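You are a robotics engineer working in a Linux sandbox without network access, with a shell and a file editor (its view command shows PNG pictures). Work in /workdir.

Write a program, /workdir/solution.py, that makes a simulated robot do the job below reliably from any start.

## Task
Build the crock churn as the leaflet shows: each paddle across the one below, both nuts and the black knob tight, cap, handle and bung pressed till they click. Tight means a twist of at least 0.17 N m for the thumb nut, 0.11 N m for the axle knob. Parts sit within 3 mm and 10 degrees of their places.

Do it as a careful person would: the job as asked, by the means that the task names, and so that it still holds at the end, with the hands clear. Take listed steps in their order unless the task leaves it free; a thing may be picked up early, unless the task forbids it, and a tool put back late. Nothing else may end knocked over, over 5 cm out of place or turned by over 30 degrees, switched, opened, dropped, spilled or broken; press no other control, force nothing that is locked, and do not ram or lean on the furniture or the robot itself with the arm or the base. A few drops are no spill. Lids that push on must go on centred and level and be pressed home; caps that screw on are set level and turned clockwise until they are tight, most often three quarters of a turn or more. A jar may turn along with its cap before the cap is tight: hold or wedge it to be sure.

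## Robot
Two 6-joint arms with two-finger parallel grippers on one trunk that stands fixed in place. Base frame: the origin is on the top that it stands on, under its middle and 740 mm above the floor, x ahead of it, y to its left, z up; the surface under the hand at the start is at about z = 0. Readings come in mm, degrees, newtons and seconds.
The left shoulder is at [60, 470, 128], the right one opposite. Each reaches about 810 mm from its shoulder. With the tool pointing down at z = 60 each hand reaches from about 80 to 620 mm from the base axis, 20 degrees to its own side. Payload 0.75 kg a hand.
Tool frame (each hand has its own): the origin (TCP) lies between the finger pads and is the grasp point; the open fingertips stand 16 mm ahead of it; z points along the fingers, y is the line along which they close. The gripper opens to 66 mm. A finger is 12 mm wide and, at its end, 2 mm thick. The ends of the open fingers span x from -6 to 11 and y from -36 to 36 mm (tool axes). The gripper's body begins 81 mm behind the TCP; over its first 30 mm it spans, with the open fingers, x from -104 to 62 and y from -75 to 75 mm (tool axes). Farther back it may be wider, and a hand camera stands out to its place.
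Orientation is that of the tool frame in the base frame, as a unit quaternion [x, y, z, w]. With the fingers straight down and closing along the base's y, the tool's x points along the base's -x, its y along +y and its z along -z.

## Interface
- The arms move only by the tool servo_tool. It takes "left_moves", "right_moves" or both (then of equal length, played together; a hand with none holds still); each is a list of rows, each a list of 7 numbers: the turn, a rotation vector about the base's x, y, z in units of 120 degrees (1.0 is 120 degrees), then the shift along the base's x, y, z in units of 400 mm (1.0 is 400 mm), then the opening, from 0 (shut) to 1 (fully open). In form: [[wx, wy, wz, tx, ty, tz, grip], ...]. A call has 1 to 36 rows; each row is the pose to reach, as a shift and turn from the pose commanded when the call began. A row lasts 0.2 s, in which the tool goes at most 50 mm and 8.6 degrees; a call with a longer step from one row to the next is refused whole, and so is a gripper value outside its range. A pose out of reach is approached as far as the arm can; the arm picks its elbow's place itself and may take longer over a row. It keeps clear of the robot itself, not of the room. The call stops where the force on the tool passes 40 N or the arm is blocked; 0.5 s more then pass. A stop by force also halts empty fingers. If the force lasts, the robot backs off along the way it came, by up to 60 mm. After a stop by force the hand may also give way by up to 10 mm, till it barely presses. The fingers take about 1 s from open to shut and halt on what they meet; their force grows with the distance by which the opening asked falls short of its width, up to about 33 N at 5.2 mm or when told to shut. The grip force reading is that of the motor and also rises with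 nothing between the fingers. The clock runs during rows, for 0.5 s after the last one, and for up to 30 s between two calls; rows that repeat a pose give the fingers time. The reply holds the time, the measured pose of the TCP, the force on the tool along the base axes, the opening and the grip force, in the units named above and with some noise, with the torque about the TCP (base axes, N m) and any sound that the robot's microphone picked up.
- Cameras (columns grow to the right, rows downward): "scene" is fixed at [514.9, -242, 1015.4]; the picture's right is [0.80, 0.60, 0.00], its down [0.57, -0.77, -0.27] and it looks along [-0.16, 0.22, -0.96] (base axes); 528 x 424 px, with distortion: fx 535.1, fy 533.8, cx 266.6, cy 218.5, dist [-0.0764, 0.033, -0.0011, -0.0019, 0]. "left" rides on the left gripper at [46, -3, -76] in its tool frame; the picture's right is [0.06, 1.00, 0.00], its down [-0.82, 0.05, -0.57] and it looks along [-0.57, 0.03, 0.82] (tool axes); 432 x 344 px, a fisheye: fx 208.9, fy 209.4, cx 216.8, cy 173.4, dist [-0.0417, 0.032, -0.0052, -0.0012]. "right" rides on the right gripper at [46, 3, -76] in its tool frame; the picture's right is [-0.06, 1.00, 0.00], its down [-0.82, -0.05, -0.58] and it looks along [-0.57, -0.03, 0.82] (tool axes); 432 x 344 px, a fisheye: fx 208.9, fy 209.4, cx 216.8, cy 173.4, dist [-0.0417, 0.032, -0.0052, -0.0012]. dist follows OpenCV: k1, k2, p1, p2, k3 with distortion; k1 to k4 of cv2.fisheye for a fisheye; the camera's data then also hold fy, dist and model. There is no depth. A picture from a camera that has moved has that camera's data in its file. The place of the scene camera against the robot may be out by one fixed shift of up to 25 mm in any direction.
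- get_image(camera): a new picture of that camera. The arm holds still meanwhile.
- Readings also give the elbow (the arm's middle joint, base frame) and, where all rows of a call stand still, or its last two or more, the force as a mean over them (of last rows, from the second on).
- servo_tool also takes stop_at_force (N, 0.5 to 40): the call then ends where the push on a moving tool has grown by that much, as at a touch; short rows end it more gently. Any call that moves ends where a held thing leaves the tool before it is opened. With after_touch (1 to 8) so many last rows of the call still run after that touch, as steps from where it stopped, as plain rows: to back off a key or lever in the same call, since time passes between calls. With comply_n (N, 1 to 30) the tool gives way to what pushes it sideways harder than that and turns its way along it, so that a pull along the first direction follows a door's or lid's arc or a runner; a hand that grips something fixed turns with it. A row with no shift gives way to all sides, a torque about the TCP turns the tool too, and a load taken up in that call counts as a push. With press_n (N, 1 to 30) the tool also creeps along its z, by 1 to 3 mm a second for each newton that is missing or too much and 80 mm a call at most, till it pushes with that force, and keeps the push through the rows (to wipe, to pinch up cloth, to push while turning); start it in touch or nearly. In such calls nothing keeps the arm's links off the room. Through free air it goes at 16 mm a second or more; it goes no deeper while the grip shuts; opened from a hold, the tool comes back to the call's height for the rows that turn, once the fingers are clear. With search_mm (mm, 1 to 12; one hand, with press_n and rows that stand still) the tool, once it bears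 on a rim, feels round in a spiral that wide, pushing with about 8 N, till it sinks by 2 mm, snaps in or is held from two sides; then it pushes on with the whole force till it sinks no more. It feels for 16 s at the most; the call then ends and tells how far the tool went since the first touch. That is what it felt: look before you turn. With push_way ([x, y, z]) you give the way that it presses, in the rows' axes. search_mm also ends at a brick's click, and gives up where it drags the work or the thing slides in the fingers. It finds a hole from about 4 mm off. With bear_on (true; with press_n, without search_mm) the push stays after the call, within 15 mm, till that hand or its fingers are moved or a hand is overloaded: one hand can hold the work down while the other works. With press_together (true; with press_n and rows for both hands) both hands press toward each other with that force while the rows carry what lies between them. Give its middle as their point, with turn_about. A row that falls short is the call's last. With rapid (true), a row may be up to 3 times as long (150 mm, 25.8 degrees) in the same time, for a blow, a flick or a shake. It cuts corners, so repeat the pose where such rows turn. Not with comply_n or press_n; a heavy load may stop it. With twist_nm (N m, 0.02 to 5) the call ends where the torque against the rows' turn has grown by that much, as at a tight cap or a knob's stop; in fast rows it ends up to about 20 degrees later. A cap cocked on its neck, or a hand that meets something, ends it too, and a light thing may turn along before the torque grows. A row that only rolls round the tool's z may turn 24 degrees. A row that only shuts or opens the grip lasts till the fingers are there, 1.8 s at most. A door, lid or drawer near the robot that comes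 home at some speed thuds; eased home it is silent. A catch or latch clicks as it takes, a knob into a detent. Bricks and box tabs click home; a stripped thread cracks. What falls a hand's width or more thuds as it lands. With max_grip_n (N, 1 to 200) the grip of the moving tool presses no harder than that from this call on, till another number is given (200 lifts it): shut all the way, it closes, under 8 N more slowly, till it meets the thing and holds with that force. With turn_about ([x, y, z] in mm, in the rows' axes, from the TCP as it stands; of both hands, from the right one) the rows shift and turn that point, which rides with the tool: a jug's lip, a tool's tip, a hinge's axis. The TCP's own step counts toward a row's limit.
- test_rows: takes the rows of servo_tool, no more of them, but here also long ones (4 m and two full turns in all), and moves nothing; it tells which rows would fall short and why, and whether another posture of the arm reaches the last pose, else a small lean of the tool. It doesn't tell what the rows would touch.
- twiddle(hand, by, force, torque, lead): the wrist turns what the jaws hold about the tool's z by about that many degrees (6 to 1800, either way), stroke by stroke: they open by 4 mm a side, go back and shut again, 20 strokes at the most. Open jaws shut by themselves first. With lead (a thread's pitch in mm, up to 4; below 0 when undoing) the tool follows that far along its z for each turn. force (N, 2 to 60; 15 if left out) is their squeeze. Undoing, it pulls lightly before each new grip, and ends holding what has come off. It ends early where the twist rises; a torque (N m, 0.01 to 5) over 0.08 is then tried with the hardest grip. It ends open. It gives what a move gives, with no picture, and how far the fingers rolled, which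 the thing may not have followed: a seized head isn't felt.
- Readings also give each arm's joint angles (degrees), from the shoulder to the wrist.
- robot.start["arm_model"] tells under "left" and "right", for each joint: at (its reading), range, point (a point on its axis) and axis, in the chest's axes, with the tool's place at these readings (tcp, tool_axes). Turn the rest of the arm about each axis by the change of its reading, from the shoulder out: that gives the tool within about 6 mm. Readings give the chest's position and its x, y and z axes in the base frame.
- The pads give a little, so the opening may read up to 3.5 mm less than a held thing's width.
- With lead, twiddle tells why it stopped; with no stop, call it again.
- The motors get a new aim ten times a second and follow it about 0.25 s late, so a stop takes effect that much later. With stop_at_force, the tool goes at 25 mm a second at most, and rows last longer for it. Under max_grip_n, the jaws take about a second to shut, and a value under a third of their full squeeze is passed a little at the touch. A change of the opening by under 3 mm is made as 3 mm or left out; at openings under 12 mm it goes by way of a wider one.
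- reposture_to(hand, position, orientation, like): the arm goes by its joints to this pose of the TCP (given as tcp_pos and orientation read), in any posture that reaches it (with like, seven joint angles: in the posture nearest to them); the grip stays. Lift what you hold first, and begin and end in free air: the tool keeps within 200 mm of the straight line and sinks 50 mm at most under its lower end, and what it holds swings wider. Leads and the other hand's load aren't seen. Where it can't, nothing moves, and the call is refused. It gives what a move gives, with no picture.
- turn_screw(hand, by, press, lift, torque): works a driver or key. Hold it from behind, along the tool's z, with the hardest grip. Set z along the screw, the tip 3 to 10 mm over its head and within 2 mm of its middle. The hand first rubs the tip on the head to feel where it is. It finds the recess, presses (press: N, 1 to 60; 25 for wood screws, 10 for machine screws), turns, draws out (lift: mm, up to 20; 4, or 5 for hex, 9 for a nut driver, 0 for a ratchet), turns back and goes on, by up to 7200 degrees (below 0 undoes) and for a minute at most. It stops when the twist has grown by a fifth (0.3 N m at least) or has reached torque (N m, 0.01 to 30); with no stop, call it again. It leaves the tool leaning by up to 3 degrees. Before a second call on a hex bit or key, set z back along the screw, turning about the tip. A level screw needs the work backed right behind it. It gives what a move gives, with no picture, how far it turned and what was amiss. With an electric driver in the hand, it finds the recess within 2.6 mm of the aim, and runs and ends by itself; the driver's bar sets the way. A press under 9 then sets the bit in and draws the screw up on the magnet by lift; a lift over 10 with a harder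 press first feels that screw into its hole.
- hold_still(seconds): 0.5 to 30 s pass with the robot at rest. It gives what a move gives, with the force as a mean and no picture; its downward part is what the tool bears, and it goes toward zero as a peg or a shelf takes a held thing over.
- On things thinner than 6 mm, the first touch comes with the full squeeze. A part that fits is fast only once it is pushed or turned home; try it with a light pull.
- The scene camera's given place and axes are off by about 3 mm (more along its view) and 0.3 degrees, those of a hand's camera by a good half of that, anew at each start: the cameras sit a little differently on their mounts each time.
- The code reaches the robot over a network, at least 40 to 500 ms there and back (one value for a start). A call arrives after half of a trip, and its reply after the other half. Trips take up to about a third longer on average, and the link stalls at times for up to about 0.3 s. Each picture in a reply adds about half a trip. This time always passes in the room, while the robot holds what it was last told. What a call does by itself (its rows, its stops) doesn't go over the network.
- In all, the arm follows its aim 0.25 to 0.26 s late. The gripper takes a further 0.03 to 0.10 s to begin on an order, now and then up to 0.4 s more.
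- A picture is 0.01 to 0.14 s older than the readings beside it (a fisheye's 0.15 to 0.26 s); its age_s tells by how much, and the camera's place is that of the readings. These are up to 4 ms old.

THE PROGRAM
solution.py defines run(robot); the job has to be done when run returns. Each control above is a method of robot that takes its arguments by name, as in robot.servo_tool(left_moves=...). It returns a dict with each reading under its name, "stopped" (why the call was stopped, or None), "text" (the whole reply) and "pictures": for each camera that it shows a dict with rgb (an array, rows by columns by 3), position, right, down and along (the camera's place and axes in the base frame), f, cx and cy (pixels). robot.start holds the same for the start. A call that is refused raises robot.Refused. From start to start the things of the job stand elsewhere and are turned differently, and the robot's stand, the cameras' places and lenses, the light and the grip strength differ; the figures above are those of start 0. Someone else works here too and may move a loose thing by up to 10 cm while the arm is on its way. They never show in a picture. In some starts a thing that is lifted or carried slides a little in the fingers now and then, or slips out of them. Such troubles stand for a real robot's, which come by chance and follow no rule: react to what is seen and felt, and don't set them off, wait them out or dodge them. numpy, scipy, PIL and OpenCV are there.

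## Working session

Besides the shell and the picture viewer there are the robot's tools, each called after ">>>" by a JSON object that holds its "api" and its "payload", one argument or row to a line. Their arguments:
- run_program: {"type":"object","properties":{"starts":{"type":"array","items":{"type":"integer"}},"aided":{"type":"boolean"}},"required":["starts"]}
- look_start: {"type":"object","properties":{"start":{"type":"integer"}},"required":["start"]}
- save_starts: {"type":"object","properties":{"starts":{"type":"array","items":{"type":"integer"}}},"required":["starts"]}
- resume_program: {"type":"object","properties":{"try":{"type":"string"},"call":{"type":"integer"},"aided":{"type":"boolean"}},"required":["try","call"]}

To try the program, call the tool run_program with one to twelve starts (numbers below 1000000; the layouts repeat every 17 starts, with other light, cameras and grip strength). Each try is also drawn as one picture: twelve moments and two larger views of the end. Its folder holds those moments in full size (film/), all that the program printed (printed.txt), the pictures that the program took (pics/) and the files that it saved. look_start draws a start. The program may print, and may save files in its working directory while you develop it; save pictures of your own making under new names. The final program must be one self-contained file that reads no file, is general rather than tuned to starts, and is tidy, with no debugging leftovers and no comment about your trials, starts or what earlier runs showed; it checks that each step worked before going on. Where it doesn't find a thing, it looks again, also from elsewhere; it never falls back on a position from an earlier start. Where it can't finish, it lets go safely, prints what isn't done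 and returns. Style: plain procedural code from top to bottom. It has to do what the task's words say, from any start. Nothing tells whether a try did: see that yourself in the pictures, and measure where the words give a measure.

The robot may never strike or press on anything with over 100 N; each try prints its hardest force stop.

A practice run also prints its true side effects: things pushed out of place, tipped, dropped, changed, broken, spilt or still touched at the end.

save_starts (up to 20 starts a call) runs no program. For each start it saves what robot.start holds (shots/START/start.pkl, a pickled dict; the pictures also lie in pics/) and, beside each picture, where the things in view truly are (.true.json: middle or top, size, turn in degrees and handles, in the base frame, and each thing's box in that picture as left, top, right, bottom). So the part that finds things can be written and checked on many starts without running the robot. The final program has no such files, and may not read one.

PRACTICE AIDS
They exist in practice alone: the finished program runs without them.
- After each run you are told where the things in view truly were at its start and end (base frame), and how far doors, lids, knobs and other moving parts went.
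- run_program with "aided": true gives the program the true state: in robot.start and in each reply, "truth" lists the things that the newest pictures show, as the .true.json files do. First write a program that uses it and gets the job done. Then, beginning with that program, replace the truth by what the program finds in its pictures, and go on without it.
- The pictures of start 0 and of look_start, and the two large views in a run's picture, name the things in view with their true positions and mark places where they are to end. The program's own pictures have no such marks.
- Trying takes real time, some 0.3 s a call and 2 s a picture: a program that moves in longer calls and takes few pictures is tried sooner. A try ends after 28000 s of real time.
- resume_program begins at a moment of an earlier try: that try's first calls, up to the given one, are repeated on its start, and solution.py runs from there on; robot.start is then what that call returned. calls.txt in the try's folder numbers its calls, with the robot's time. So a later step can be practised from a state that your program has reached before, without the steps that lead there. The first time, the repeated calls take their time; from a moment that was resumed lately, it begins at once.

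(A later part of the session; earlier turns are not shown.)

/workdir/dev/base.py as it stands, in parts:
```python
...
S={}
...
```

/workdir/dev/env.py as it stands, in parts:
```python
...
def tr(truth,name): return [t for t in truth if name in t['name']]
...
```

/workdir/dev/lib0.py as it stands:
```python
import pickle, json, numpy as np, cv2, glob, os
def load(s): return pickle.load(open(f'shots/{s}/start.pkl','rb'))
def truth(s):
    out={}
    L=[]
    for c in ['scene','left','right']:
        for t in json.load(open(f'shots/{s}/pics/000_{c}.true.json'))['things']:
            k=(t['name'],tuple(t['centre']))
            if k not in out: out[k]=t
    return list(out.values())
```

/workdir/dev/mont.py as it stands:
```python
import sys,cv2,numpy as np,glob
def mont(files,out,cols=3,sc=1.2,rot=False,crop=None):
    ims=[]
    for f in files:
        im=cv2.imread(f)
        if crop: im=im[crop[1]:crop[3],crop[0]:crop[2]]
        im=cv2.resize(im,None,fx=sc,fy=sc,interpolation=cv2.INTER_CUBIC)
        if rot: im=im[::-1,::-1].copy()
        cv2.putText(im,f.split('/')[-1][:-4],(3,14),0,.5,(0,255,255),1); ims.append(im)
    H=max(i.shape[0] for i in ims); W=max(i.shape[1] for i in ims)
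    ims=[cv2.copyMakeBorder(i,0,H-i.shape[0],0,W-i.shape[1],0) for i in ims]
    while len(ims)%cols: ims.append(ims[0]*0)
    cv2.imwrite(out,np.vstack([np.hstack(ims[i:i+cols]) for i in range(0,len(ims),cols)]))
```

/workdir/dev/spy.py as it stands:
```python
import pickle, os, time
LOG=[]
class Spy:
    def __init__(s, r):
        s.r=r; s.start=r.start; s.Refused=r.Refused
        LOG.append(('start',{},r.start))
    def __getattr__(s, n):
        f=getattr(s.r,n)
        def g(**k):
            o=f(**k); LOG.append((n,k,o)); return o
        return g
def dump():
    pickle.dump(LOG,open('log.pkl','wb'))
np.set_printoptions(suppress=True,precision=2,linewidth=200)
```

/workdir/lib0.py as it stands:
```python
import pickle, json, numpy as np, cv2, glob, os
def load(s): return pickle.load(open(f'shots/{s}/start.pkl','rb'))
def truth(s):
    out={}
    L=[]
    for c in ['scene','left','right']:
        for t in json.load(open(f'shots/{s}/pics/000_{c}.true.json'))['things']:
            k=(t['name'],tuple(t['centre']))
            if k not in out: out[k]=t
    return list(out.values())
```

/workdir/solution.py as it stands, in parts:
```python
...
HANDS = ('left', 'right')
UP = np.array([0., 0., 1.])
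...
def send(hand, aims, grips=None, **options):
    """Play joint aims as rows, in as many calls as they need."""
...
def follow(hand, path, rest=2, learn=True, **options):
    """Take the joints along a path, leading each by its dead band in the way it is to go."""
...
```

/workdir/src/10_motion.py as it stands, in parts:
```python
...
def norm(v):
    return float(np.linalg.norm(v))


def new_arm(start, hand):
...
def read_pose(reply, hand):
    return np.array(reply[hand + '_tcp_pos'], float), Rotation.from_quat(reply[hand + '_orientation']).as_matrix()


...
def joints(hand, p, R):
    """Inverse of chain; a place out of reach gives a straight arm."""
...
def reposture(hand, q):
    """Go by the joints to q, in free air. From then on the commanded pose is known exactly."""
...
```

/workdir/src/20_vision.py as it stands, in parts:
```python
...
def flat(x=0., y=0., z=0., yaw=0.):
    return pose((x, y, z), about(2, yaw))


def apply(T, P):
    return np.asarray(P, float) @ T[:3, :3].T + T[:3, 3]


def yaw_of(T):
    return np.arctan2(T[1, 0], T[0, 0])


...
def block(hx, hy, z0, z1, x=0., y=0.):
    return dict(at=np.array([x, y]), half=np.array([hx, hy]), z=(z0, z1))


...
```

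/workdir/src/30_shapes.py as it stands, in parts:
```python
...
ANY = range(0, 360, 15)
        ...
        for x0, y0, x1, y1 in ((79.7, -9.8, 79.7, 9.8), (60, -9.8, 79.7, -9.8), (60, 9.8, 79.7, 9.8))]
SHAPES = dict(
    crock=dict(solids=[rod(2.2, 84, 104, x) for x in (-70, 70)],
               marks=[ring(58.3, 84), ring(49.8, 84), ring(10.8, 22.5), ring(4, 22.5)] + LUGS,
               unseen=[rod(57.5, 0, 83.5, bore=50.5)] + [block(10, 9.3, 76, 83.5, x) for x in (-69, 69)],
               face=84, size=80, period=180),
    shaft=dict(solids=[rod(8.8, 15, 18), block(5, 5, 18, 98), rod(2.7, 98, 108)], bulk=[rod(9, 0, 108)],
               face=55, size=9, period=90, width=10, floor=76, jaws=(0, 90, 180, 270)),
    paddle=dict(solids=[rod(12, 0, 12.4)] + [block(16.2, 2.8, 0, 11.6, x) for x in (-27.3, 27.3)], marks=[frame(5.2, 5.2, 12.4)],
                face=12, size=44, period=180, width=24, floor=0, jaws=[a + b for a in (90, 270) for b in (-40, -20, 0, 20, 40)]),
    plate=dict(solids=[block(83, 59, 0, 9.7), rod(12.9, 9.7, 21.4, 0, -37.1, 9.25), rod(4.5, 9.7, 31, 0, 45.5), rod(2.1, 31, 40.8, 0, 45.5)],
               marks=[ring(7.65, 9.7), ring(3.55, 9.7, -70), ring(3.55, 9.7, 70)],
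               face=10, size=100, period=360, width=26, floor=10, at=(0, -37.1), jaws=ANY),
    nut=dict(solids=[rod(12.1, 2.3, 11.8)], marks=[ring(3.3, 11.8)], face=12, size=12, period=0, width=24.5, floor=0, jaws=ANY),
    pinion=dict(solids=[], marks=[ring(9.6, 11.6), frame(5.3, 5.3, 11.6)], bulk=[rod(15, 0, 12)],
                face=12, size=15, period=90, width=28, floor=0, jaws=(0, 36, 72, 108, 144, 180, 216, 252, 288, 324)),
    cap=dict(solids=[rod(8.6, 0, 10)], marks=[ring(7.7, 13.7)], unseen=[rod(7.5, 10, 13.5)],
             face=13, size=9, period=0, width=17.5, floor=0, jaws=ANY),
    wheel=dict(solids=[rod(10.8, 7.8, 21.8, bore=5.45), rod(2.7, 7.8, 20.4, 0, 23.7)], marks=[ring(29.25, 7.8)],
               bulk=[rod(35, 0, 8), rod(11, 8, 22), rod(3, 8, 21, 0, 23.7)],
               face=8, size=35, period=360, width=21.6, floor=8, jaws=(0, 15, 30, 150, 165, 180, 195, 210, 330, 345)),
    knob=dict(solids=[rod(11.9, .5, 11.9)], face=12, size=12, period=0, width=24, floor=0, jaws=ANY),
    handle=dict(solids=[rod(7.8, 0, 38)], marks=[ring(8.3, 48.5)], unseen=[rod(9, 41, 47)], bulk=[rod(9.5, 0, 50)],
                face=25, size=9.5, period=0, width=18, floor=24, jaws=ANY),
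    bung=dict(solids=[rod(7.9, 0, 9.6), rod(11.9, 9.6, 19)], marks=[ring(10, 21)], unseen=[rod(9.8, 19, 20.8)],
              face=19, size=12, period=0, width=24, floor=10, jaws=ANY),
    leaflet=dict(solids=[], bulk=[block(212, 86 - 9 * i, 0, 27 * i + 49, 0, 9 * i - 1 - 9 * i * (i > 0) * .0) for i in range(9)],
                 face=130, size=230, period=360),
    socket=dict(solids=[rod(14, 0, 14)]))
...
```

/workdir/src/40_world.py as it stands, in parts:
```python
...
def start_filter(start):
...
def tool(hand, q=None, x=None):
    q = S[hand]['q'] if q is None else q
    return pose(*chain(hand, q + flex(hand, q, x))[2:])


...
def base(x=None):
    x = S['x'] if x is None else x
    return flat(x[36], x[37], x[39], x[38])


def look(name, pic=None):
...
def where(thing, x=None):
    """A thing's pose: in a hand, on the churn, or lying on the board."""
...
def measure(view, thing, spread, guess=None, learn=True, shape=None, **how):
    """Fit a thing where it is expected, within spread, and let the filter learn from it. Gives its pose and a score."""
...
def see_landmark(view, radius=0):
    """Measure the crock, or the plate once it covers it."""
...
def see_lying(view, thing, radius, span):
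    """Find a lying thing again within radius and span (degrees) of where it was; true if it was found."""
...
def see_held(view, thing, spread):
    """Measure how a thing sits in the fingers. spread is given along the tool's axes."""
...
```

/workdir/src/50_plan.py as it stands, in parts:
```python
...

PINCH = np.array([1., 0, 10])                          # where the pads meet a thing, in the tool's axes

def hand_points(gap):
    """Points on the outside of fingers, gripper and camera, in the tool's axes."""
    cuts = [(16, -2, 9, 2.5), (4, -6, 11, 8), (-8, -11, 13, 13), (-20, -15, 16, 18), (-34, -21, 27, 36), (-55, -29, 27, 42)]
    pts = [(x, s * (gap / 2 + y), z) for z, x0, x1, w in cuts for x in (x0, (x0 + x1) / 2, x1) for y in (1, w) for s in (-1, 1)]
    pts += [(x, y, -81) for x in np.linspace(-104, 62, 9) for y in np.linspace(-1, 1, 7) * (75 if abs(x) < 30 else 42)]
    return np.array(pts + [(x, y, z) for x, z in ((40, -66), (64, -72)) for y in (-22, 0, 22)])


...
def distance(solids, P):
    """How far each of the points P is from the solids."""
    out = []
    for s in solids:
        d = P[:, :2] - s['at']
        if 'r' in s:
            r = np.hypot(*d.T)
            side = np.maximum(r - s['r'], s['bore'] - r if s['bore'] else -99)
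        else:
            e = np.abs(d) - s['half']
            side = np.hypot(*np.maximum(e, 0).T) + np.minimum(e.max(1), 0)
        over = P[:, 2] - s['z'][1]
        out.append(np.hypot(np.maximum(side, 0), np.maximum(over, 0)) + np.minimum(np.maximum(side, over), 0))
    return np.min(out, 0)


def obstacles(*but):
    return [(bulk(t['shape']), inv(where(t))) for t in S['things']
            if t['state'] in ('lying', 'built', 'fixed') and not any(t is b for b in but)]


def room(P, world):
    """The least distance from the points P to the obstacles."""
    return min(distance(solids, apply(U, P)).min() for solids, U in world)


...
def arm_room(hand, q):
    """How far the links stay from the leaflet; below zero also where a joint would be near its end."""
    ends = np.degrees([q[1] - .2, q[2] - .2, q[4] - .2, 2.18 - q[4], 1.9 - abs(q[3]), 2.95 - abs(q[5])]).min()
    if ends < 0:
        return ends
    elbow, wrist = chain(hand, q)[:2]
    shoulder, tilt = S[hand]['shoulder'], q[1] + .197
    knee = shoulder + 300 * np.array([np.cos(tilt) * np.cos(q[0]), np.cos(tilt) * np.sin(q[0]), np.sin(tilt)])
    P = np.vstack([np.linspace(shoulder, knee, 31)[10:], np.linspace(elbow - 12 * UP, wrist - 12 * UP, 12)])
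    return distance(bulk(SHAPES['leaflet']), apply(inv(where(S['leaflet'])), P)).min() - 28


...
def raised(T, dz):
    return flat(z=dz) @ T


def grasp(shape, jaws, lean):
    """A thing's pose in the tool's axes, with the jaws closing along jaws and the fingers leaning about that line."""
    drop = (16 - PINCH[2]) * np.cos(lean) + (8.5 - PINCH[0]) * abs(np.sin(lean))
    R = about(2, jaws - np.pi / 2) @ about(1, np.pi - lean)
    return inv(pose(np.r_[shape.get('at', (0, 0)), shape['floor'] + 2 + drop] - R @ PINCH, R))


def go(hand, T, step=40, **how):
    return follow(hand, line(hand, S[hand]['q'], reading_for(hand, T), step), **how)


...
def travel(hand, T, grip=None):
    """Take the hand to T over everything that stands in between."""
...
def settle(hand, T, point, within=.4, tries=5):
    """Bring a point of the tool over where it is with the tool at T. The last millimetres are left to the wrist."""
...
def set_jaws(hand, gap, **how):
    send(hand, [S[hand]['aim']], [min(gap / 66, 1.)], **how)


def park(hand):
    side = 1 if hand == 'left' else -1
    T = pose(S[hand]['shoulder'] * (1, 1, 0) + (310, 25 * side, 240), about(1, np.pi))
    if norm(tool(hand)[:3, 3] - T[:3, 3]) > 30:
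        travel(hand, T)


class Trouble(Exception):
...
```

```bash
cd /workdir && python - <<'E'
import re
p='src/30_shapes.py'; s=open(p).read()
s=s.replace("""    leaflet=dict(solids=[], bulk=[block(212, 86 - 9 * i, 0, 27 * i + 49, 0, 9 * i - 1 - 9 * i * (i > 0) * .0) for i in range(9)],
                 face=130, size=230, period=360),""","""    leaflet=dict(solids=[], bulk=[dict(block(210, 96.5, 0, 265), slope=1.45)], face=130, size=230, period=360),""")
s=s.replace("""floor=0, jaws=[a + b for a in (90, 270) for b in (-40, -20, 0, 20, 40)]),""","""floor=0, jaws=ANY, beside=BLADES),""")
s=s.replace("""paddle=dict(solids=[rod(12, 0, 12.4)] + [block(16.2, 2.8, 0, 11.6, x) for x in (-27.3, 27.3)],""","""paddle=dict(solids=[rod(12, 0, 12.4)] + BLADES,""")
s=s.replace("SHAPES = dict(","BLADES = [block(16.2, 2.8, 0, 11.6, x) for x in (-27.3, 27.3)]\nSHAPES = dict(")
s=s.replace("""floor=8, jaws=(0, 15, 30, 150, 165, 180, 195, 210, 330, 345)),""","""floor=8, jaws=ANY, beside=[rod(7, 8, 21, 0, 23.7)]),""")
s=s.replace("jaws=(0, 36, 72, 108, 144, 180, 216, 252, 288, 324)","jaws=range(0, 360, 36)")
open(p,'w').write(s)
p='src/50_plan.py'; s=open(p).read()
s=s.replace("""        over = P[:, 2] - s['z'][1]
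""","""        over = P[:, 2] - s['z'][1]
        if 'slope' in s:
            over = np.maximum(over, (P[:, 2] - s['slope'] * (d[:, 1] + s['half'][1])) / np.hypot(1, s['slope']))
""")
s=s.replace("""    cuts = [(16, -2, 9, 2.5), (4, -6, 11, 8), (-8, -11, 13, 13), (-20, -15, 16, 18), (-34, -21, 27, 36), (-55, -29, 27, 42)]
""","""    cuts = np.array([(16, -1.5, 8.5, 2.5), (-20, -15, 16, 18), (-34, -21, 27, 36), (-55, -29, 27, 42)])
    cuts = np.vstack([np.linspace(a, b, n, endpoint=False) for a, b, n in zip(cuts, cuts[1:], (8, 2, 2))] + [cuts[-1]])
""")
s=s.replace("PINCH = np.array([1., 0, 10]) ","PINCH = np.array([0., 0, 10]) ")
open(p,'w').write(s)
E
cat > src/60_grasp.py <<'E'


# ---------------------------------------------------------------- choosing a grasp, taking up and setting down

LEANS = np.radians([0, 8, -8, 16, -16, 24, -24, 32, -32, 40, -40, 48, -48])
SLIP = np.array([2, .4, 2, .03, .08, .08])             # how far a thing may sit from where the fingers were set on it


def grasp_costs(hand, thing, W, gap, lift, leans, falls=(0,)):
    """What each grasp of a thing at W costs, by jaws and lean, and how far above W the hand has to stay."""
    shape = thing['shape']
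    world, points, shut = obstacles(thing), hand_points(gap), hand_points(shape['width'])
    costs = np.full((len(shape['jaws']), len(leans)), np.inf)
    stays = np.zeros(costs.shape)
    for i, j in np.ndindex(costs.shape):
        G = inv(grasp(shape, np.radians(shape['jaws'][i]), leans[j]))
        qs = [joints(hand, T[:3, 3], T[:3, :3]) for T in (W @ G, raised(W @ G, lift))]
        spare = min(arm_room(hand, q) for q in qs)
        if spare <= 0 or apply(G, points)[:, 2].min() < shape['floor'] + 1:
            continue
        if 'beside' in shape and distance(shape['beside'], apply(G, shut)).min() < .3:
            continue
        for fall in falls:
            clear = room(apply(raised(W @ G, fall), points), world)
            if clear > 2:
                costs[i, j] = np.degrees(abs(leans[j])) + 40 / min(clear, 12) + 60 / min(spare + 2, 20) + 2 * qs[0][5] ** 2 + fall / 4
                stays[i, j] = fall
                break
    return costs, stays


def best_grasp(thing, take, put, period):
    """The cheapest pair from the two tables that differ only by a turn that does not matter."""
    jaws = np.array(thing['shape']['jaws'])
    turns = jaws[None] - jaws[:, None]
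    total = take[:, None] + put[None] + np.where(turns % (period or 1) == 0, 0, np.inf)[..., None]
    i, k, j = np.unravel_index(total.argmin(), total.shape)
    return total[i, k, j], i, k, j


def plan_direct(thing, W, job):
    """The best hand and grasp for taking a thing from W straight to its seat."""
    shape, ways = thing['shape'], []
    leans = LEANS[:job['leans']]
    for hand in HANDS:
        if hand not in job['costs']:
            job['costs'][hand] = grasp_costs(hand, thing, seat(job), shape['width'] + 8, job['clear'] + 22, leans, job['falls'])
        put, stays = job['costs'][hand]
        if np.isfinite(put.min()):
            take = grasp_costs(hand, thing, W, opening(thing), 45, leans)[0]
            cost, i, k, j = best_grasp(thing, take, put, job['period'])
            ways.append(dict(cost=cost, hand=hand, grasp=grasp(shape, np.radians(shape['jaws'][i]), leans[j]),
                             turn=np.radians(shape['jaws'][k] - shape['jaws'][i]), fall=stays[k, j], lean=leans[j]))
    return min(ways + [dict(cost=np.inf)], key=lambda way: way['cost'])


def free_spots(thing):
    """Places on the board where a thing could be set down, those nearest to a shoulder first."""
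    grid = np.stack(np.meshgrid(np.arange(0, 800, 25.), np.arange(-500, 500, 25.), [S['x'][39] + 1]), -1).reshape(-1, 3)
    grid = grid[[cv2.pointPolygonTest(S['board'], (x, y), False) > 0 for x, y, _ in grid]]
    free = np.min([distance(solids, apply(U, grid)) for solids, U in obstacles(thing)], 0) - thing['shape']['size']
    far = np.min([np.linalg.norm(grid - S[hand]['shoulder'], axis=1) for hand in S['builders']], 0)
    spots = []
    for k in np.argsort(far - 2 * np.minimum(free, 50)):
        if free[k] > 22 and all(norm(grid[k] - p) > 45 for p in spots):
            spots.append(grid[k])
    return [p - UP for p in spots[:6]]


def plan_relay(thing, job):
    """The best way to set a thing down where it can be taken up better."""
    shape, W, ways = thing['shape'], where(thing), []
    takes = {hand: grasp_costs(hand, thing, W, opening(thing), 45, LEANS)[0] for hand in HANDS}
    S['builders'] = [hand for hand in HANDS if np.isfinite(job['costs'][hand][0].min())]
    for p in free_spots(thing):
        for yaw in np.radians(range(0, shape['period'] or 1, 45)):
            spot = flat(*p, yaw_of(W) + yaw)
            onward = plan_direct(thing, spot, job)['cost']
            for hand in HANDS:
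                if np.isfinite(onward + takes[hand].min()):
                    put = grasp_costs(hand, thing, spot, shape['width'] + 12, 45, LEANS)[0]
                    cost, i, k, j = best_grasp(thing, takes[hand], put, shape['period'])
                    ways.append(dict(cost=onward + cost / 4, hand=hand, grasp=grasp(shape, np.radians(shape['jaws'][i]), LEANS[j]),
                                     spot=spot @ flat(yaw=np.radians(shape['jaws'][k] - shape['jaws'][i])), lean=LEANS[j]))
    return min(ways + [dict(cost=np.inf)], key=lambda way: way['cost'])


def opening(thing):
    return thing['shape']['width'] + 18


def use(hand):
    """Get the other arm out of the way."""
    park(HANDS[1 - HANDS.index(hand)])


def take_up(thing, hand, G):
    arm, shape = S[hand], thing['shape']
    use(hand)
    travel(hand, raised(where(thing) @ inv(G), 45), grip=opening(thing) / 66)
    view = look(hand)
    if not see_lying(view, thing, 25, 20):
        raise Trouble('the %s is not where it was' % thing['name'])
    go(hand, raised(where(thing) @ inv(G), shape['top'] + 3 - shape['floor']), 15)
    if not see_lying(look(hand), thing, 6, 6):
        raise Trouble('the %s is not where it was' % thing['name'])
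    T = where(thing) @ inv(G)
    settle(hand, raised(T, shape['top'] + 3 - shape['floor']), PINCH, 1)
    go(hand, T, 8, learn=False)
    G = inv(tool(hand)) @ where(thing)
    set_jaws(hand, 0)
    if abs(arm['gap'] + 1.5 - shape['width']) > 4:
        raise Trouble('the fingers missed the %s' % thing['name'])
    G[1, 3] -= apply(G, np.r_[shape.get('at', (0, 0)), shape['floor'] + 8])[1]
    thing.update(state='held', hand=hand, pose=G)
    arm['held'] = thing
    go(hand, raised(T, 30), 10)
    see_held(look(hand), thing, SLIP)


def let_go(thing, state, W, gap):
    hand = thing['hand']
    set_jaws(hand, gap)
    S[hand]['held'] = None
    thing.update(state=state, pose=inv(base() if state == 'built' else flat(z=S['x'][39])) @ W)


def set_down(thing, spot):
    hand = thing['hand']
    travel(hand, raised(spot, 25) @ inv(thing['pose']))
    go(hand, raised(spot, 4) @ inv(thing['pose']), 10)
    go(hand, raised(spot, -3) @ inv(thing['pose']), 3, learn=False)
    W = where(thing)
    let_go(thing, 'lying', flat(W[0, 3], W[1, 3], spot[2, 3], yaw_of(W)), thing['shape']['width'] + 12)
    go(hand, raised(tool(hand), 40), 12)
E
cat > src/70_build.py <<'E'


# ---------------------------------------------------------------- putting the parts together

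def part(name, k=0):
    return [t for t in S['things'] if t['name'] == name][k]


def new_job(name, on, rel, entry, clear, period, leans=5, falls=(0,)):
    return dict(name=name, on=on, rel=rel, entry=entry, clear=clear, period=period, leans=leans, falls=falls, costs={})


def seat(job):
    return where(part(job['on'])) @ job['rel']


def over(thing, job, height):
    """The tool's pose with the held thing so high over its seat."""
    return seat(job) @ flat(z=height, yaw=job['turn']) @ inv(thing['pose'])


def height_of(thing, job):
    return (inv(seat(job)) @ where(thing))[2, 3]


def fetch(thing, job):
    way = plan_direct(thing, where(thing), job)
    if not np.isfinite(way['cost']):
        relay = plan_relay(thing, job)
        if not np.isfinite(relay['cost']):
            raise Trouble('no hand can bring the %s' % thing['name'])
        take_up(thing, relay['hand'], relay['grasp'])
        set_down(thing, relay['spot'])
        way = plan_direct(thing, where(thing), job)
    job.update(turn=way['turn'], fall=way['fall'])
    take_up(thing, way['hand'], way['grasp'])


def see_built(view, thing, spread):
    T, score = measure(view, thing, spread, learn=False)
    if score > GOOD:
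        thing['pose'] = inv(base()) @ T
    return score


def sight(thing, job, radius=0):
    view = look(thing['hand'])
    see_held(view, thing, SLIP / 2)
    see_landmark(view, radius)
    if job['on'] in PLAY:
        see_built(view, part(job['on']), PLAY[job['on']])


PLAY = dict(shaft=np.array([.3, .3, .3, .02, .02, .05]), wheel=np.array([.5, .5, .3, .01, .01, .1]))


def bring(thing, job):
    hand = thing['hand']
    travel(hand, over(thing, job, job['clear'] + 22))
    sight(thing, job, 20)
    go(hand, over(thing, job, job['clear'] + 7), 10)
    sight(thing, job)
    settle(hand, over(thing, job, job['clear'] + 4), thing['pose'][:3, 3])


def lower(thing, job):
    hand = thing['hand']
    if job['clear'] > job['entry'] + 4:
        go(hand, over(thing, job, job['entry'] + 4), 5)
        settle(hand, over(thing, job, job['entry'] + 4), thing['pose'][:3, 3])
    go(hand, over(thing, job, job['entry'] - 7), 2, learn=False)
    return height_of(thing, job) < job['entry'] - 3


def jobs():
    return ([new_job('shaft', 'crock', flat(z=8), 14, 14, 90)]
            + [new_job('paddle', 'shaft', flat(z=18 + 12.4 * i, yaw=i * np.pi / 2), 80 - 12.4 * i, 90 - 12.4 * i, 180, 13, range(0, 65, 8))
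               for i in range(4)]
            + [new_job('plate', 'crock', flat(z=84), 20, 32, 360)]
            + [new_job('nut', 'crock', flat(x, 0, 94), 10, 10, 0, 1) for x in (-70, 70)]
            + [new_job('pinion', 'shaft', flat(z=86), 12, 22, 180),
               new_job('cap', 'shaft', flat(z=98), 10, 10, 0),
               new_job('wheel', 'plate', flat(0, 45.5, 10), 21, 31, 360),
               new_job('knob', 'plate', flat(0, 45.5, 31), 10, 10, 0, 1),
               new_job('handle', 'wheel', flat(0, 23.7, 8), 12.5, 26, 0),
               new_job('bung', 'plate', flat(0, -37.1, 12), 9.6, 9.6, 0)])
E
python - <<'E'
p='/workdir/src/30_shapes.py'; s=open(p).read()
for a,t in (("face=55, size=9,",108),("face=12, size=44,",12.4),("face=10, size=100,",21.4),("face=12, size=12, period=0, width=24.5,",12),("face=12, size=15,",12),("face=13, size=9,",14),("face=8, size=35,",22),("face=12, size=12, period=0, width=24,",12),("face=25, size=9.5,",50),("face=19, size=12,",21)):
    assert s.count(a)==1,a
    s=s.replace(a,a+" top=%g,"%t)
open(p,'w').write(s)
E
cat > dev/truthworld.py <<'E'
NAMES={'churn crock':'crock','gear plate':'plate','churn paddle':'paddle','dasher shaft':'shaft','brass pinion':'pinion','crank wheel':'wheel','thumb nut':'nut','shaft cap':'cap','axle knob':'knob','crank handle':'handle','cork bung':'bung','crock churn leaflet':'leaflet'}
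def world_from_truth(truth):
    S['things']=[]
    for t in truth:
        n=NAMES.get(t['name'])
        if not n: continue
        x,y=t['centre'][:2]; yaw=np.radians(t['yaw']); z=t['foot_top_z'][0]-10
        if n=='crock':
            S['x'][36:39]=x,y,yaw; S['cov'][36,36]=S['cov'][37,37]=16; S['cov'][38,38]=.02**2
            S['landmark']=th=dict(name=n,shape=SHAPES[n],pose=np.eye(4),state='built')
        else: th=dict(name=n,shape=SHAPES[n],pose=flat(x,y,z,yaw),state='fixed' if n=='leaflet' else 'lying')
        if n=='leaflet': S['leaflet']=th
        S['things'].append(th)
    S['board']=cv2.convexHull(np.array([where(t)[:2,3] for t in S['things'] if t['state']=='lying'],np.float32))
E
cat > dev/t.py <<'E'
exec(open('dev/env.py').read()); exec(open('dev/truthworld.py').read())
import lib0
for s in (1,0):
    st=lib0.load(s)
    for h in HANDS: new_arm(st,h)
    start_filter(st); world_from_truth(lib0.truth(s))
    print('start',s,S['left']['links'])
    for job in jobs():
        t0=time.time()
        c=[t for t in S['things'] if t['name']==job['name'] and t['state']=='lying']
        ways=[(plan_direct(t,where(t),job),t) for t in c]
        way,th=min(ways,key=lambda w:w[0]['cost'])
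        def show(w,W): 
            T=inv(base())@W@inv(w['grasp'])
            return '%s cost %.0f lean %.0f toolx %.0f'%(w['hand'],w['cost'],np.degrees(w['lean']),np.degrees(yaw_of(T)))
        txt=''
        if not np.isfinite(way['cost']):
            r=plan_relay(th,job)
            if np.isfinite(r['cost']):
                txt='relay '+show(r,where(th))+' to %s; '%((inv(base())@r['spot'])[:3,3],); th['pose']=flat(z=-10)@r['spot']; way=plan_direct(th,where(th),job)
        print(job['name'],(inv(base())@where(th))[:2,3].round(),txt,show(way,where(th))+' turn %.0f fall %.0f'%(np.degrees(way['turn']),way['fall']) if np.isfinite(way['cost']) else 'NONE','%.1fs'%(time.time()-t0))
        th.update(state='built',pose=inv(base())@seat(job))
E
python dev/t.py
```

```text
start 1 (305.86616354216096, 300.00043333302034, 199.7452627723622)
shaft [145.  50.]  right cost 13 lean 0 toolx 90 turn 0 fall 0 0.1s
paddle [-180.  -85.]  right cost 106 lean 32 toolx 30 turn 0 fall 32 0.9s
paddle [-180. -147.]  left cost 124 lean 48 toolx -0 turn -180 fall 32 0.6s
paddle [-305.  -85.]  NONE 4.3s
paddle [-305. -146.]  NONE 4.5s
plate [-240.   30.]  right cost 14 lean 0 toolx 90 turn 0 fall 0 0.2s
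nut [164.  44.] relay left cost 31 lean 0 toolx -0 to [164.05  43.84   0.  ];  right cost 28 lean 0 toolx 135 turn -90 fall 0 1.0s
nut [ 207. -139.]  left cost 27 lean 0 toolx -15 turn 0 fall 0 0.1s
pinion [145. -70.]  left cost 61 lean 16 toolx -54 turn 0 fall 0 0.1s
cap [207. -70.]  left cost 61 lean 16 toolx -15 turn 0 fall 0 0.3s
wheel [270.  30.]  right cost 43 lean 8 toolx 120 turn 0 fall 0 0.1s
knob [164.  44.] relay left cost 20 lean 0 toolx -15 to [164.05  43.84   0.  ];  right cost 17 lean 0 toolx 135 turn -60 fall 0 1.0s
handle [164.  44.] relay left cost 16 lean 0 toolx -15 to [164.05  43.84   0.  ];  right cost 13 lean 0 toolx 120 turn -45 fall 0 1.8s
bung [301. -70.]  left cost 33 lean 8 toolx -30 turn 0 fall 0 0.3s
start 0 (305.8598535277227, 300.0606272072362, 199.7562014056134)
shaft [145.  50.]  left cost 13 lean 0 toolx 90 turn 0 fall 0 0.1s
paddle [-180.  -85.]  right cost 28 lean 0 toolx -165 turn 0 fall 8 1.5s
paddle [-181. -147.]  right cost 28 lean 0 toolx 150 turn 0 fall 0 1.1s
paddle [-305. -146.]  right cost 24 lean 0 toolx -165 turn 180 fall 0 0.8s
paddle [-305.  -84.]  right cost 26 lean 0 toolx 150 turn 180 fall 0 0.5s
plate [-241.   30.]  right cost 14 lean 0 toolx -120 turn 0 fall 0 0.3s
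nut [-247. -113.] relay right cost 42 lean 24 toolx -165 to [-246.67 -113.09    0.  ];  right cost 27 lean 0 toolx -165 turn 0 fall 0 2.4s
nut [179. -14.] relay left cost 46 lean 32 toolx 90 to [179.38 -14.45   0.  ];  left cost 27 lean 0 toolx 90 turn 345 fall 0 1.5s
pinion [144. -70.]  left cost 70 lean 16 toolx 54 turn 0 fall 0 0.1s
cap [207. -70.]  left cost 46 lean 8 toolx 90 turn 345 fall 0 0.3s
wheel [270.  30.]  left cost 14 lean 0 toolx 90 turn 0 fall 0 0.2s
knob [268.   2.] relay left cost 36 lean 32 toolx 105 to [268.06   1.69   0.  ];  left cost 16 lean 0 toolx 105 turn 330 fall 0 1.6s
handle [-263.  -24.] relay left cost 79 lean 32 toolx 105 to [-262.8   -24.41    0.  ];  right cost 58 lean -16 toolx -150 turn 150 fall 0 1.5s
bung [300. -70.]  left cost 42 lean 8 toolx 105 turn 330 fall 0 0.3s
```

```bash
cd /workdir && cat dev/e3.py; head -c 2500 runs/005_start1/printed.txt; cat > dev/t.py <<'E'
exec(open('dev/env.py').read()); exec(open('dev/truthworld.py').read())
import lib0
for run,s in (('004_start1',1),('006_start14',14),('007_start8',8),('007_start15',15)):
    L=pickle.load(open(f'/workdir/runs/{run}/log.pkl','rb'))
    st=lib0.load(s)
    for h in HANDS: new_arm(st,h)
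    start_filter(st); world_from_truth(lib0.truth(s))
    out=[]
    for n,k,o in L:
        if 'right_tcp_pos' in o:
            q=joints('right',*read_pose(o,'right')); out.append((round(arm_room('right',q),1),round(np.degrees(q[1]),1),o['right_joint angles'][:2]))
    print(run,sorted(out)[:4])
E
python dev/t.py
```

```text
c=np.array([322,-60,0.]); Rb=ex([0,0,np.radians(135)])
B=lambda x,y,z: c+Rb@np.array([x,y,z])
def nat(h,p,roll=0,lean=0):
    s=1 if h=='left' else -1
    az=np.arctan2(p[1]-470*s,p[0]-60)
    return ex(np.radians(lean)*np.array([np.sin(az),-np.cos(az),0]))@down(np.degrees(az)+180+roll)
def run(robot):
    robot=Spy(robot); S['rep']=robot.start
    goto(robot,'left',B(270,-100,250),nat('left',B(270,-100,250)))
    h='right'; p=B(0,0,180); R=nat(h,p)
    goto(robot,h,p,R)
    for i in range(3): robot.hold_still(seconds=2)
    for ax in (R[:,0],R[:,1],R[:,2]):
        for st,n in ((2,10),(-2,20),(2,10)):
            for i in range(n): shift(robot,h,ax*st)
    for ax in (R[:,0],R[:,1],R[:,2]):
        for st,n in ((1,5),(-1,10),(1,5)):
            for i in range(n): shift(robot,h,np.zeros(3),ax*np.radians(st))
    for i in range(3): robot.hold_still(seconds=2)
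    rng=np.random.default_rng(0)
    last=np.zeros(3)
    for i in range(40):
        d=rng.uniform(-20,20,3); shift(robot,h,d-last); last=d
    dump()
goto left [201.8 201.6 250. ] err [ 3.4 -1.5  0.6] [-0.1  0.7  0.6] None F [3.5, -7.1, 4.9] q [61.2, -9.7, 0.0, 96.5, 0.7, 93.5, -0.3]
goto right [322. -60. 180.] err [ 1.2 -5.4 -1.5] [-0.2  0.9 -0.7] None F [-6.7, -11.2, -3.9] q [56.7, 26.1, 0.0, 62.7, 0.7, 92.0, -0.1]
004_start1 [(np.float64(-22.3), np.float64(32.3), [38.0, 46.5]), (np.float64(-22.2), np.float64(32.3), [37.9, 46.5]), (np.float64(-15.2), np.float64(34.4), [37.4, 44.4]), (np.float64(-15.0), np.float64(34.5), [37.4, 44.4])]
006_start14 [(np.float64(-31.9), np.float64(26.8), [27.6, 52.1]), (np.float64(-29.4), np.float64(27.9), [27.4, 51.0]), (np.float64(-23.4), np.float64(30.2), [27.1, 48.5]), (np.float64(-17.1), np.float64(32.0), [27.1, 46.8])]
007_start8 [(np.float64(-8.7), np.float64(35.1), [57.0, 43.6]), (np.float64(15.3), np.float64(41.7), [31.0, 37.0]), (np.float64(15.3), np.float64(41.7), [31.0, 37.0]), (np.float64(15.4), np.float64(41.7), [31.0, 37.0])]
007_start15 [(np.float64(-8.7), np.float64(35.1), [56.9, 43.7]), (np.float64(14.8), np.float64(41.4), [30.3, 37.3]), (np.float64(14.9), np.float64(41.4), [30.3, 37.3]), (np.float64(15.0), np.float64(41.5), [30.3, 37.3])]
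```

```bash
cd /workdir && python - <<'E'
import sys; sys.path.insert(0,'dev')
from mont import mont
import glob
f=sorted(glob.glob('runs/007_start15/film/*.png'))
mont(f[2:11:1][:6],'pics/a.png',3,1.0)
print(f)
E
```

```text
['runs/007_start15/film/00_0s.png', 'runs/007_start15/film/01_9s.png', 'runs/007_start15/film/02_25s.png', 'runs/007_start15/film/03_40s.png', 'runs/007_start15/film/04_53s.png', 'runs/007_start15/film/05_64s.png', 'runs/007_start15/film/06_82s.png', 'runs/007_start15/film/07_95s.png', 'runs/007_start15/film/08_106s.png', 'runs/007_start15/film/09_121s.png', 'runs/007_start15/film/10_135s.png', 'runs/007_start15/film/11_145s.png']
```

View /workdir/pics/a.png

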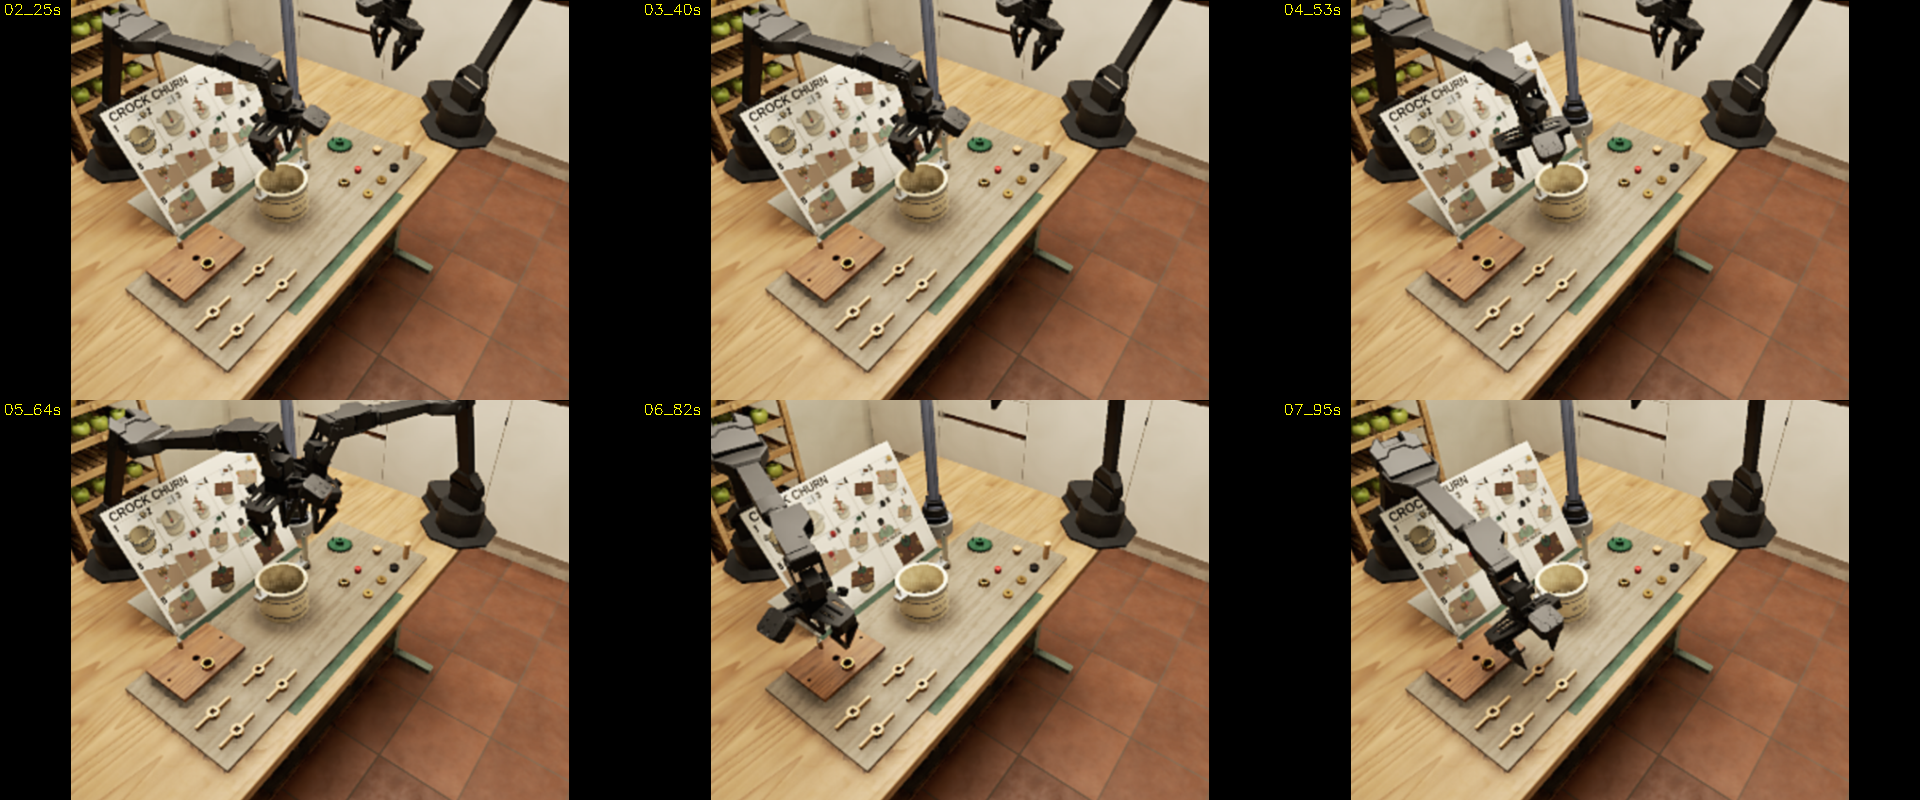

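```bash
cd /workdir && cat > dev/t.py <<'E'
exec(open('dev/env.py').read()); exec(open('dev/truthworld.py').read())
import lib0
for run,s in (('004_start1',1),('006_start14',14),('007_start8',8)):
    L=pickle.load(open(f'/workdir/runs/{run}/log.pkl','rb'))
    st=lib0.load(s)
    for h in HANDS: new_arm(st,h)
    start_filter(st); world_from_truth(lib0.truth(s))
    print(run); last=None
    for i,(n,k,o) in enumerate(L):
        lf=tr(o.get('truth') or [],'leaflet')
        lf=(lf[0]['centre'],lf[0]['yaw'],lf[0]['tilt']) if lf else last
        if 'right_tcp_pos' in o:
            q=joints('right',*read_pose(o,'right')); r=arm_room('right',q)
            if r<12: print(i,'room %.1f lift %.1f az %.1f'%(r,np.degrees(q[1]),np.degrees(q[0])),o['right_wrist_force'],o['stopped'],o['right_tcp_pos'])
        if lf!=last: print(i,'   leaflet',lf)
        last=lf
E
python dev/t.py
```

```text
004_start1
0    leaflet ([162.0, -227.0, 133.0], 136.0, 0)
44 room 5.6 lift 40.4 az 36.5 [-13.0, -9.4, -2.0] None [507.4, -131.3, 103.2]
45 room 5.3 lift 40.3 az 36.5 [-11.5, -8.2, -2.2] None [507.5, -130.8, 103.5]
47 room -15.2 lift 34.4 az 37.4 [-7.4, -6.1, 1.0] None [508.7, -126.5, 49.5]
48 room -15.0 lift 34.5 az 37.4 [-5.2, -4.2, 0.3] None [508.9, -126.3, 49.4]
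50 room -22.2 lift 32.3 az 37.9 [-8.8, -8.1, -0.1] None [510.5, -125.8, 41.6]
51 room -22.3 lift 32.3 az 37.9 [-4.0, -4.1, 1.1] None [510.7, -125.8, 41.6]
006_start14
0    leaflet ([163.0, -219.0, 133.0], 135.0, 0)
49 room 5.5 lift 38.4 az 27.4 [-14.5, -8.0, -0.7] None [638.0, -169.5, 117.4]
51 room -1.0 lift 36.5 az 27.2 [1.6, 1.8, 4.3] None [640.2, -171.6, 79.9]
53 room -6.8 lift 34.9 az 27.1 [2.3, 1.9, 3.9] None [639.8, -171.9, 49.3]
55 room -17.1 lift 32.0 az 27.1 [-16.2, -7.8, -1.4] None [640.6, -174.0, 49.2]
57 room -23.4 lift 30.2 az 27.2 [-21.9, -11.0, 0.9] None [641.6, -172.7, 56.5]
59 room -29.4 lift 27.9 az 27.4 [13.8, 6.8, 0.2] stopped in row 3 (right hand): the arm was blocked (upper arm on something outside); the commanded pose is now the measured one [640.2, -167.9, 60.6]
61 room -31.9 lift 26.8 az 27.6 [11.1, 5.7, 2.6] stopped in row 3 (right hand): the arm was blocked (upper arm on something outside); the commanded pose is now the measured one [639.8, -167.0, 68.1]
007_start8
0    leaflet ([182.0, -238.0, 133.0], 135.0, 0)
23 room -8.7 lift 35.1 az 57.0 [-11.6, -17.6, -6.6] None [338.3, -42.0, 167.0]
```

```bash
cd /workdir && cat > dev/e7.py <<'E'
def run(robot):
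    robot=Spy(robot); S['robot']=robot; st=robot.start
    for h in HANDS: new_arm(st,h)
    S['reply']=st
    for h in HANDS: S[h]['gap']=66.
    start_filter(st); world_from_truth(st['truth'])
    for h in HANDS: reposture(h,S[h]['q']); print(h,np.degrees(S[h]['aim']-S[h]['q']))
    park('left'); print('parked',S['reply']['time_s'],S['reply']['left_tcp_pos'])
    h='right'
    for az in (27,45):
        def Q(l): return np.radians([az,l,l+12,0,40,0])
        follow(h,arc(h,S[h]['q'],Q(48),40)); follow(h,arc(h,S[h]['q'],Q(38),20))
        a=S[h]['aim'].copy()
        for i in range(30):
            a=a+np.radians([0,-.5,-.5,0,0,0])
            r=send(h,[a,a]); q=S[h]['q']
            print(az,'lift %.2f lag %.2f room %.1f'%(np.degrees(q[1]),np.degrees(q[1]-a[1]),arm_room(h,q)),r['right_wrist_force'],r['stopped'])
            if r['stopped'] or q[1]-a[1]>np.radians(1.6) or q[1]<np.radians(26): break
        follow(h,arc(h,S[h]['q'],Q(48),30),learn=False); reposture(h,Q(50))
    dump()
E
cat src/*.py dev/truthworld.py dev/spy.py dev/e7.py > solution.py
```

```text
(no output)
```

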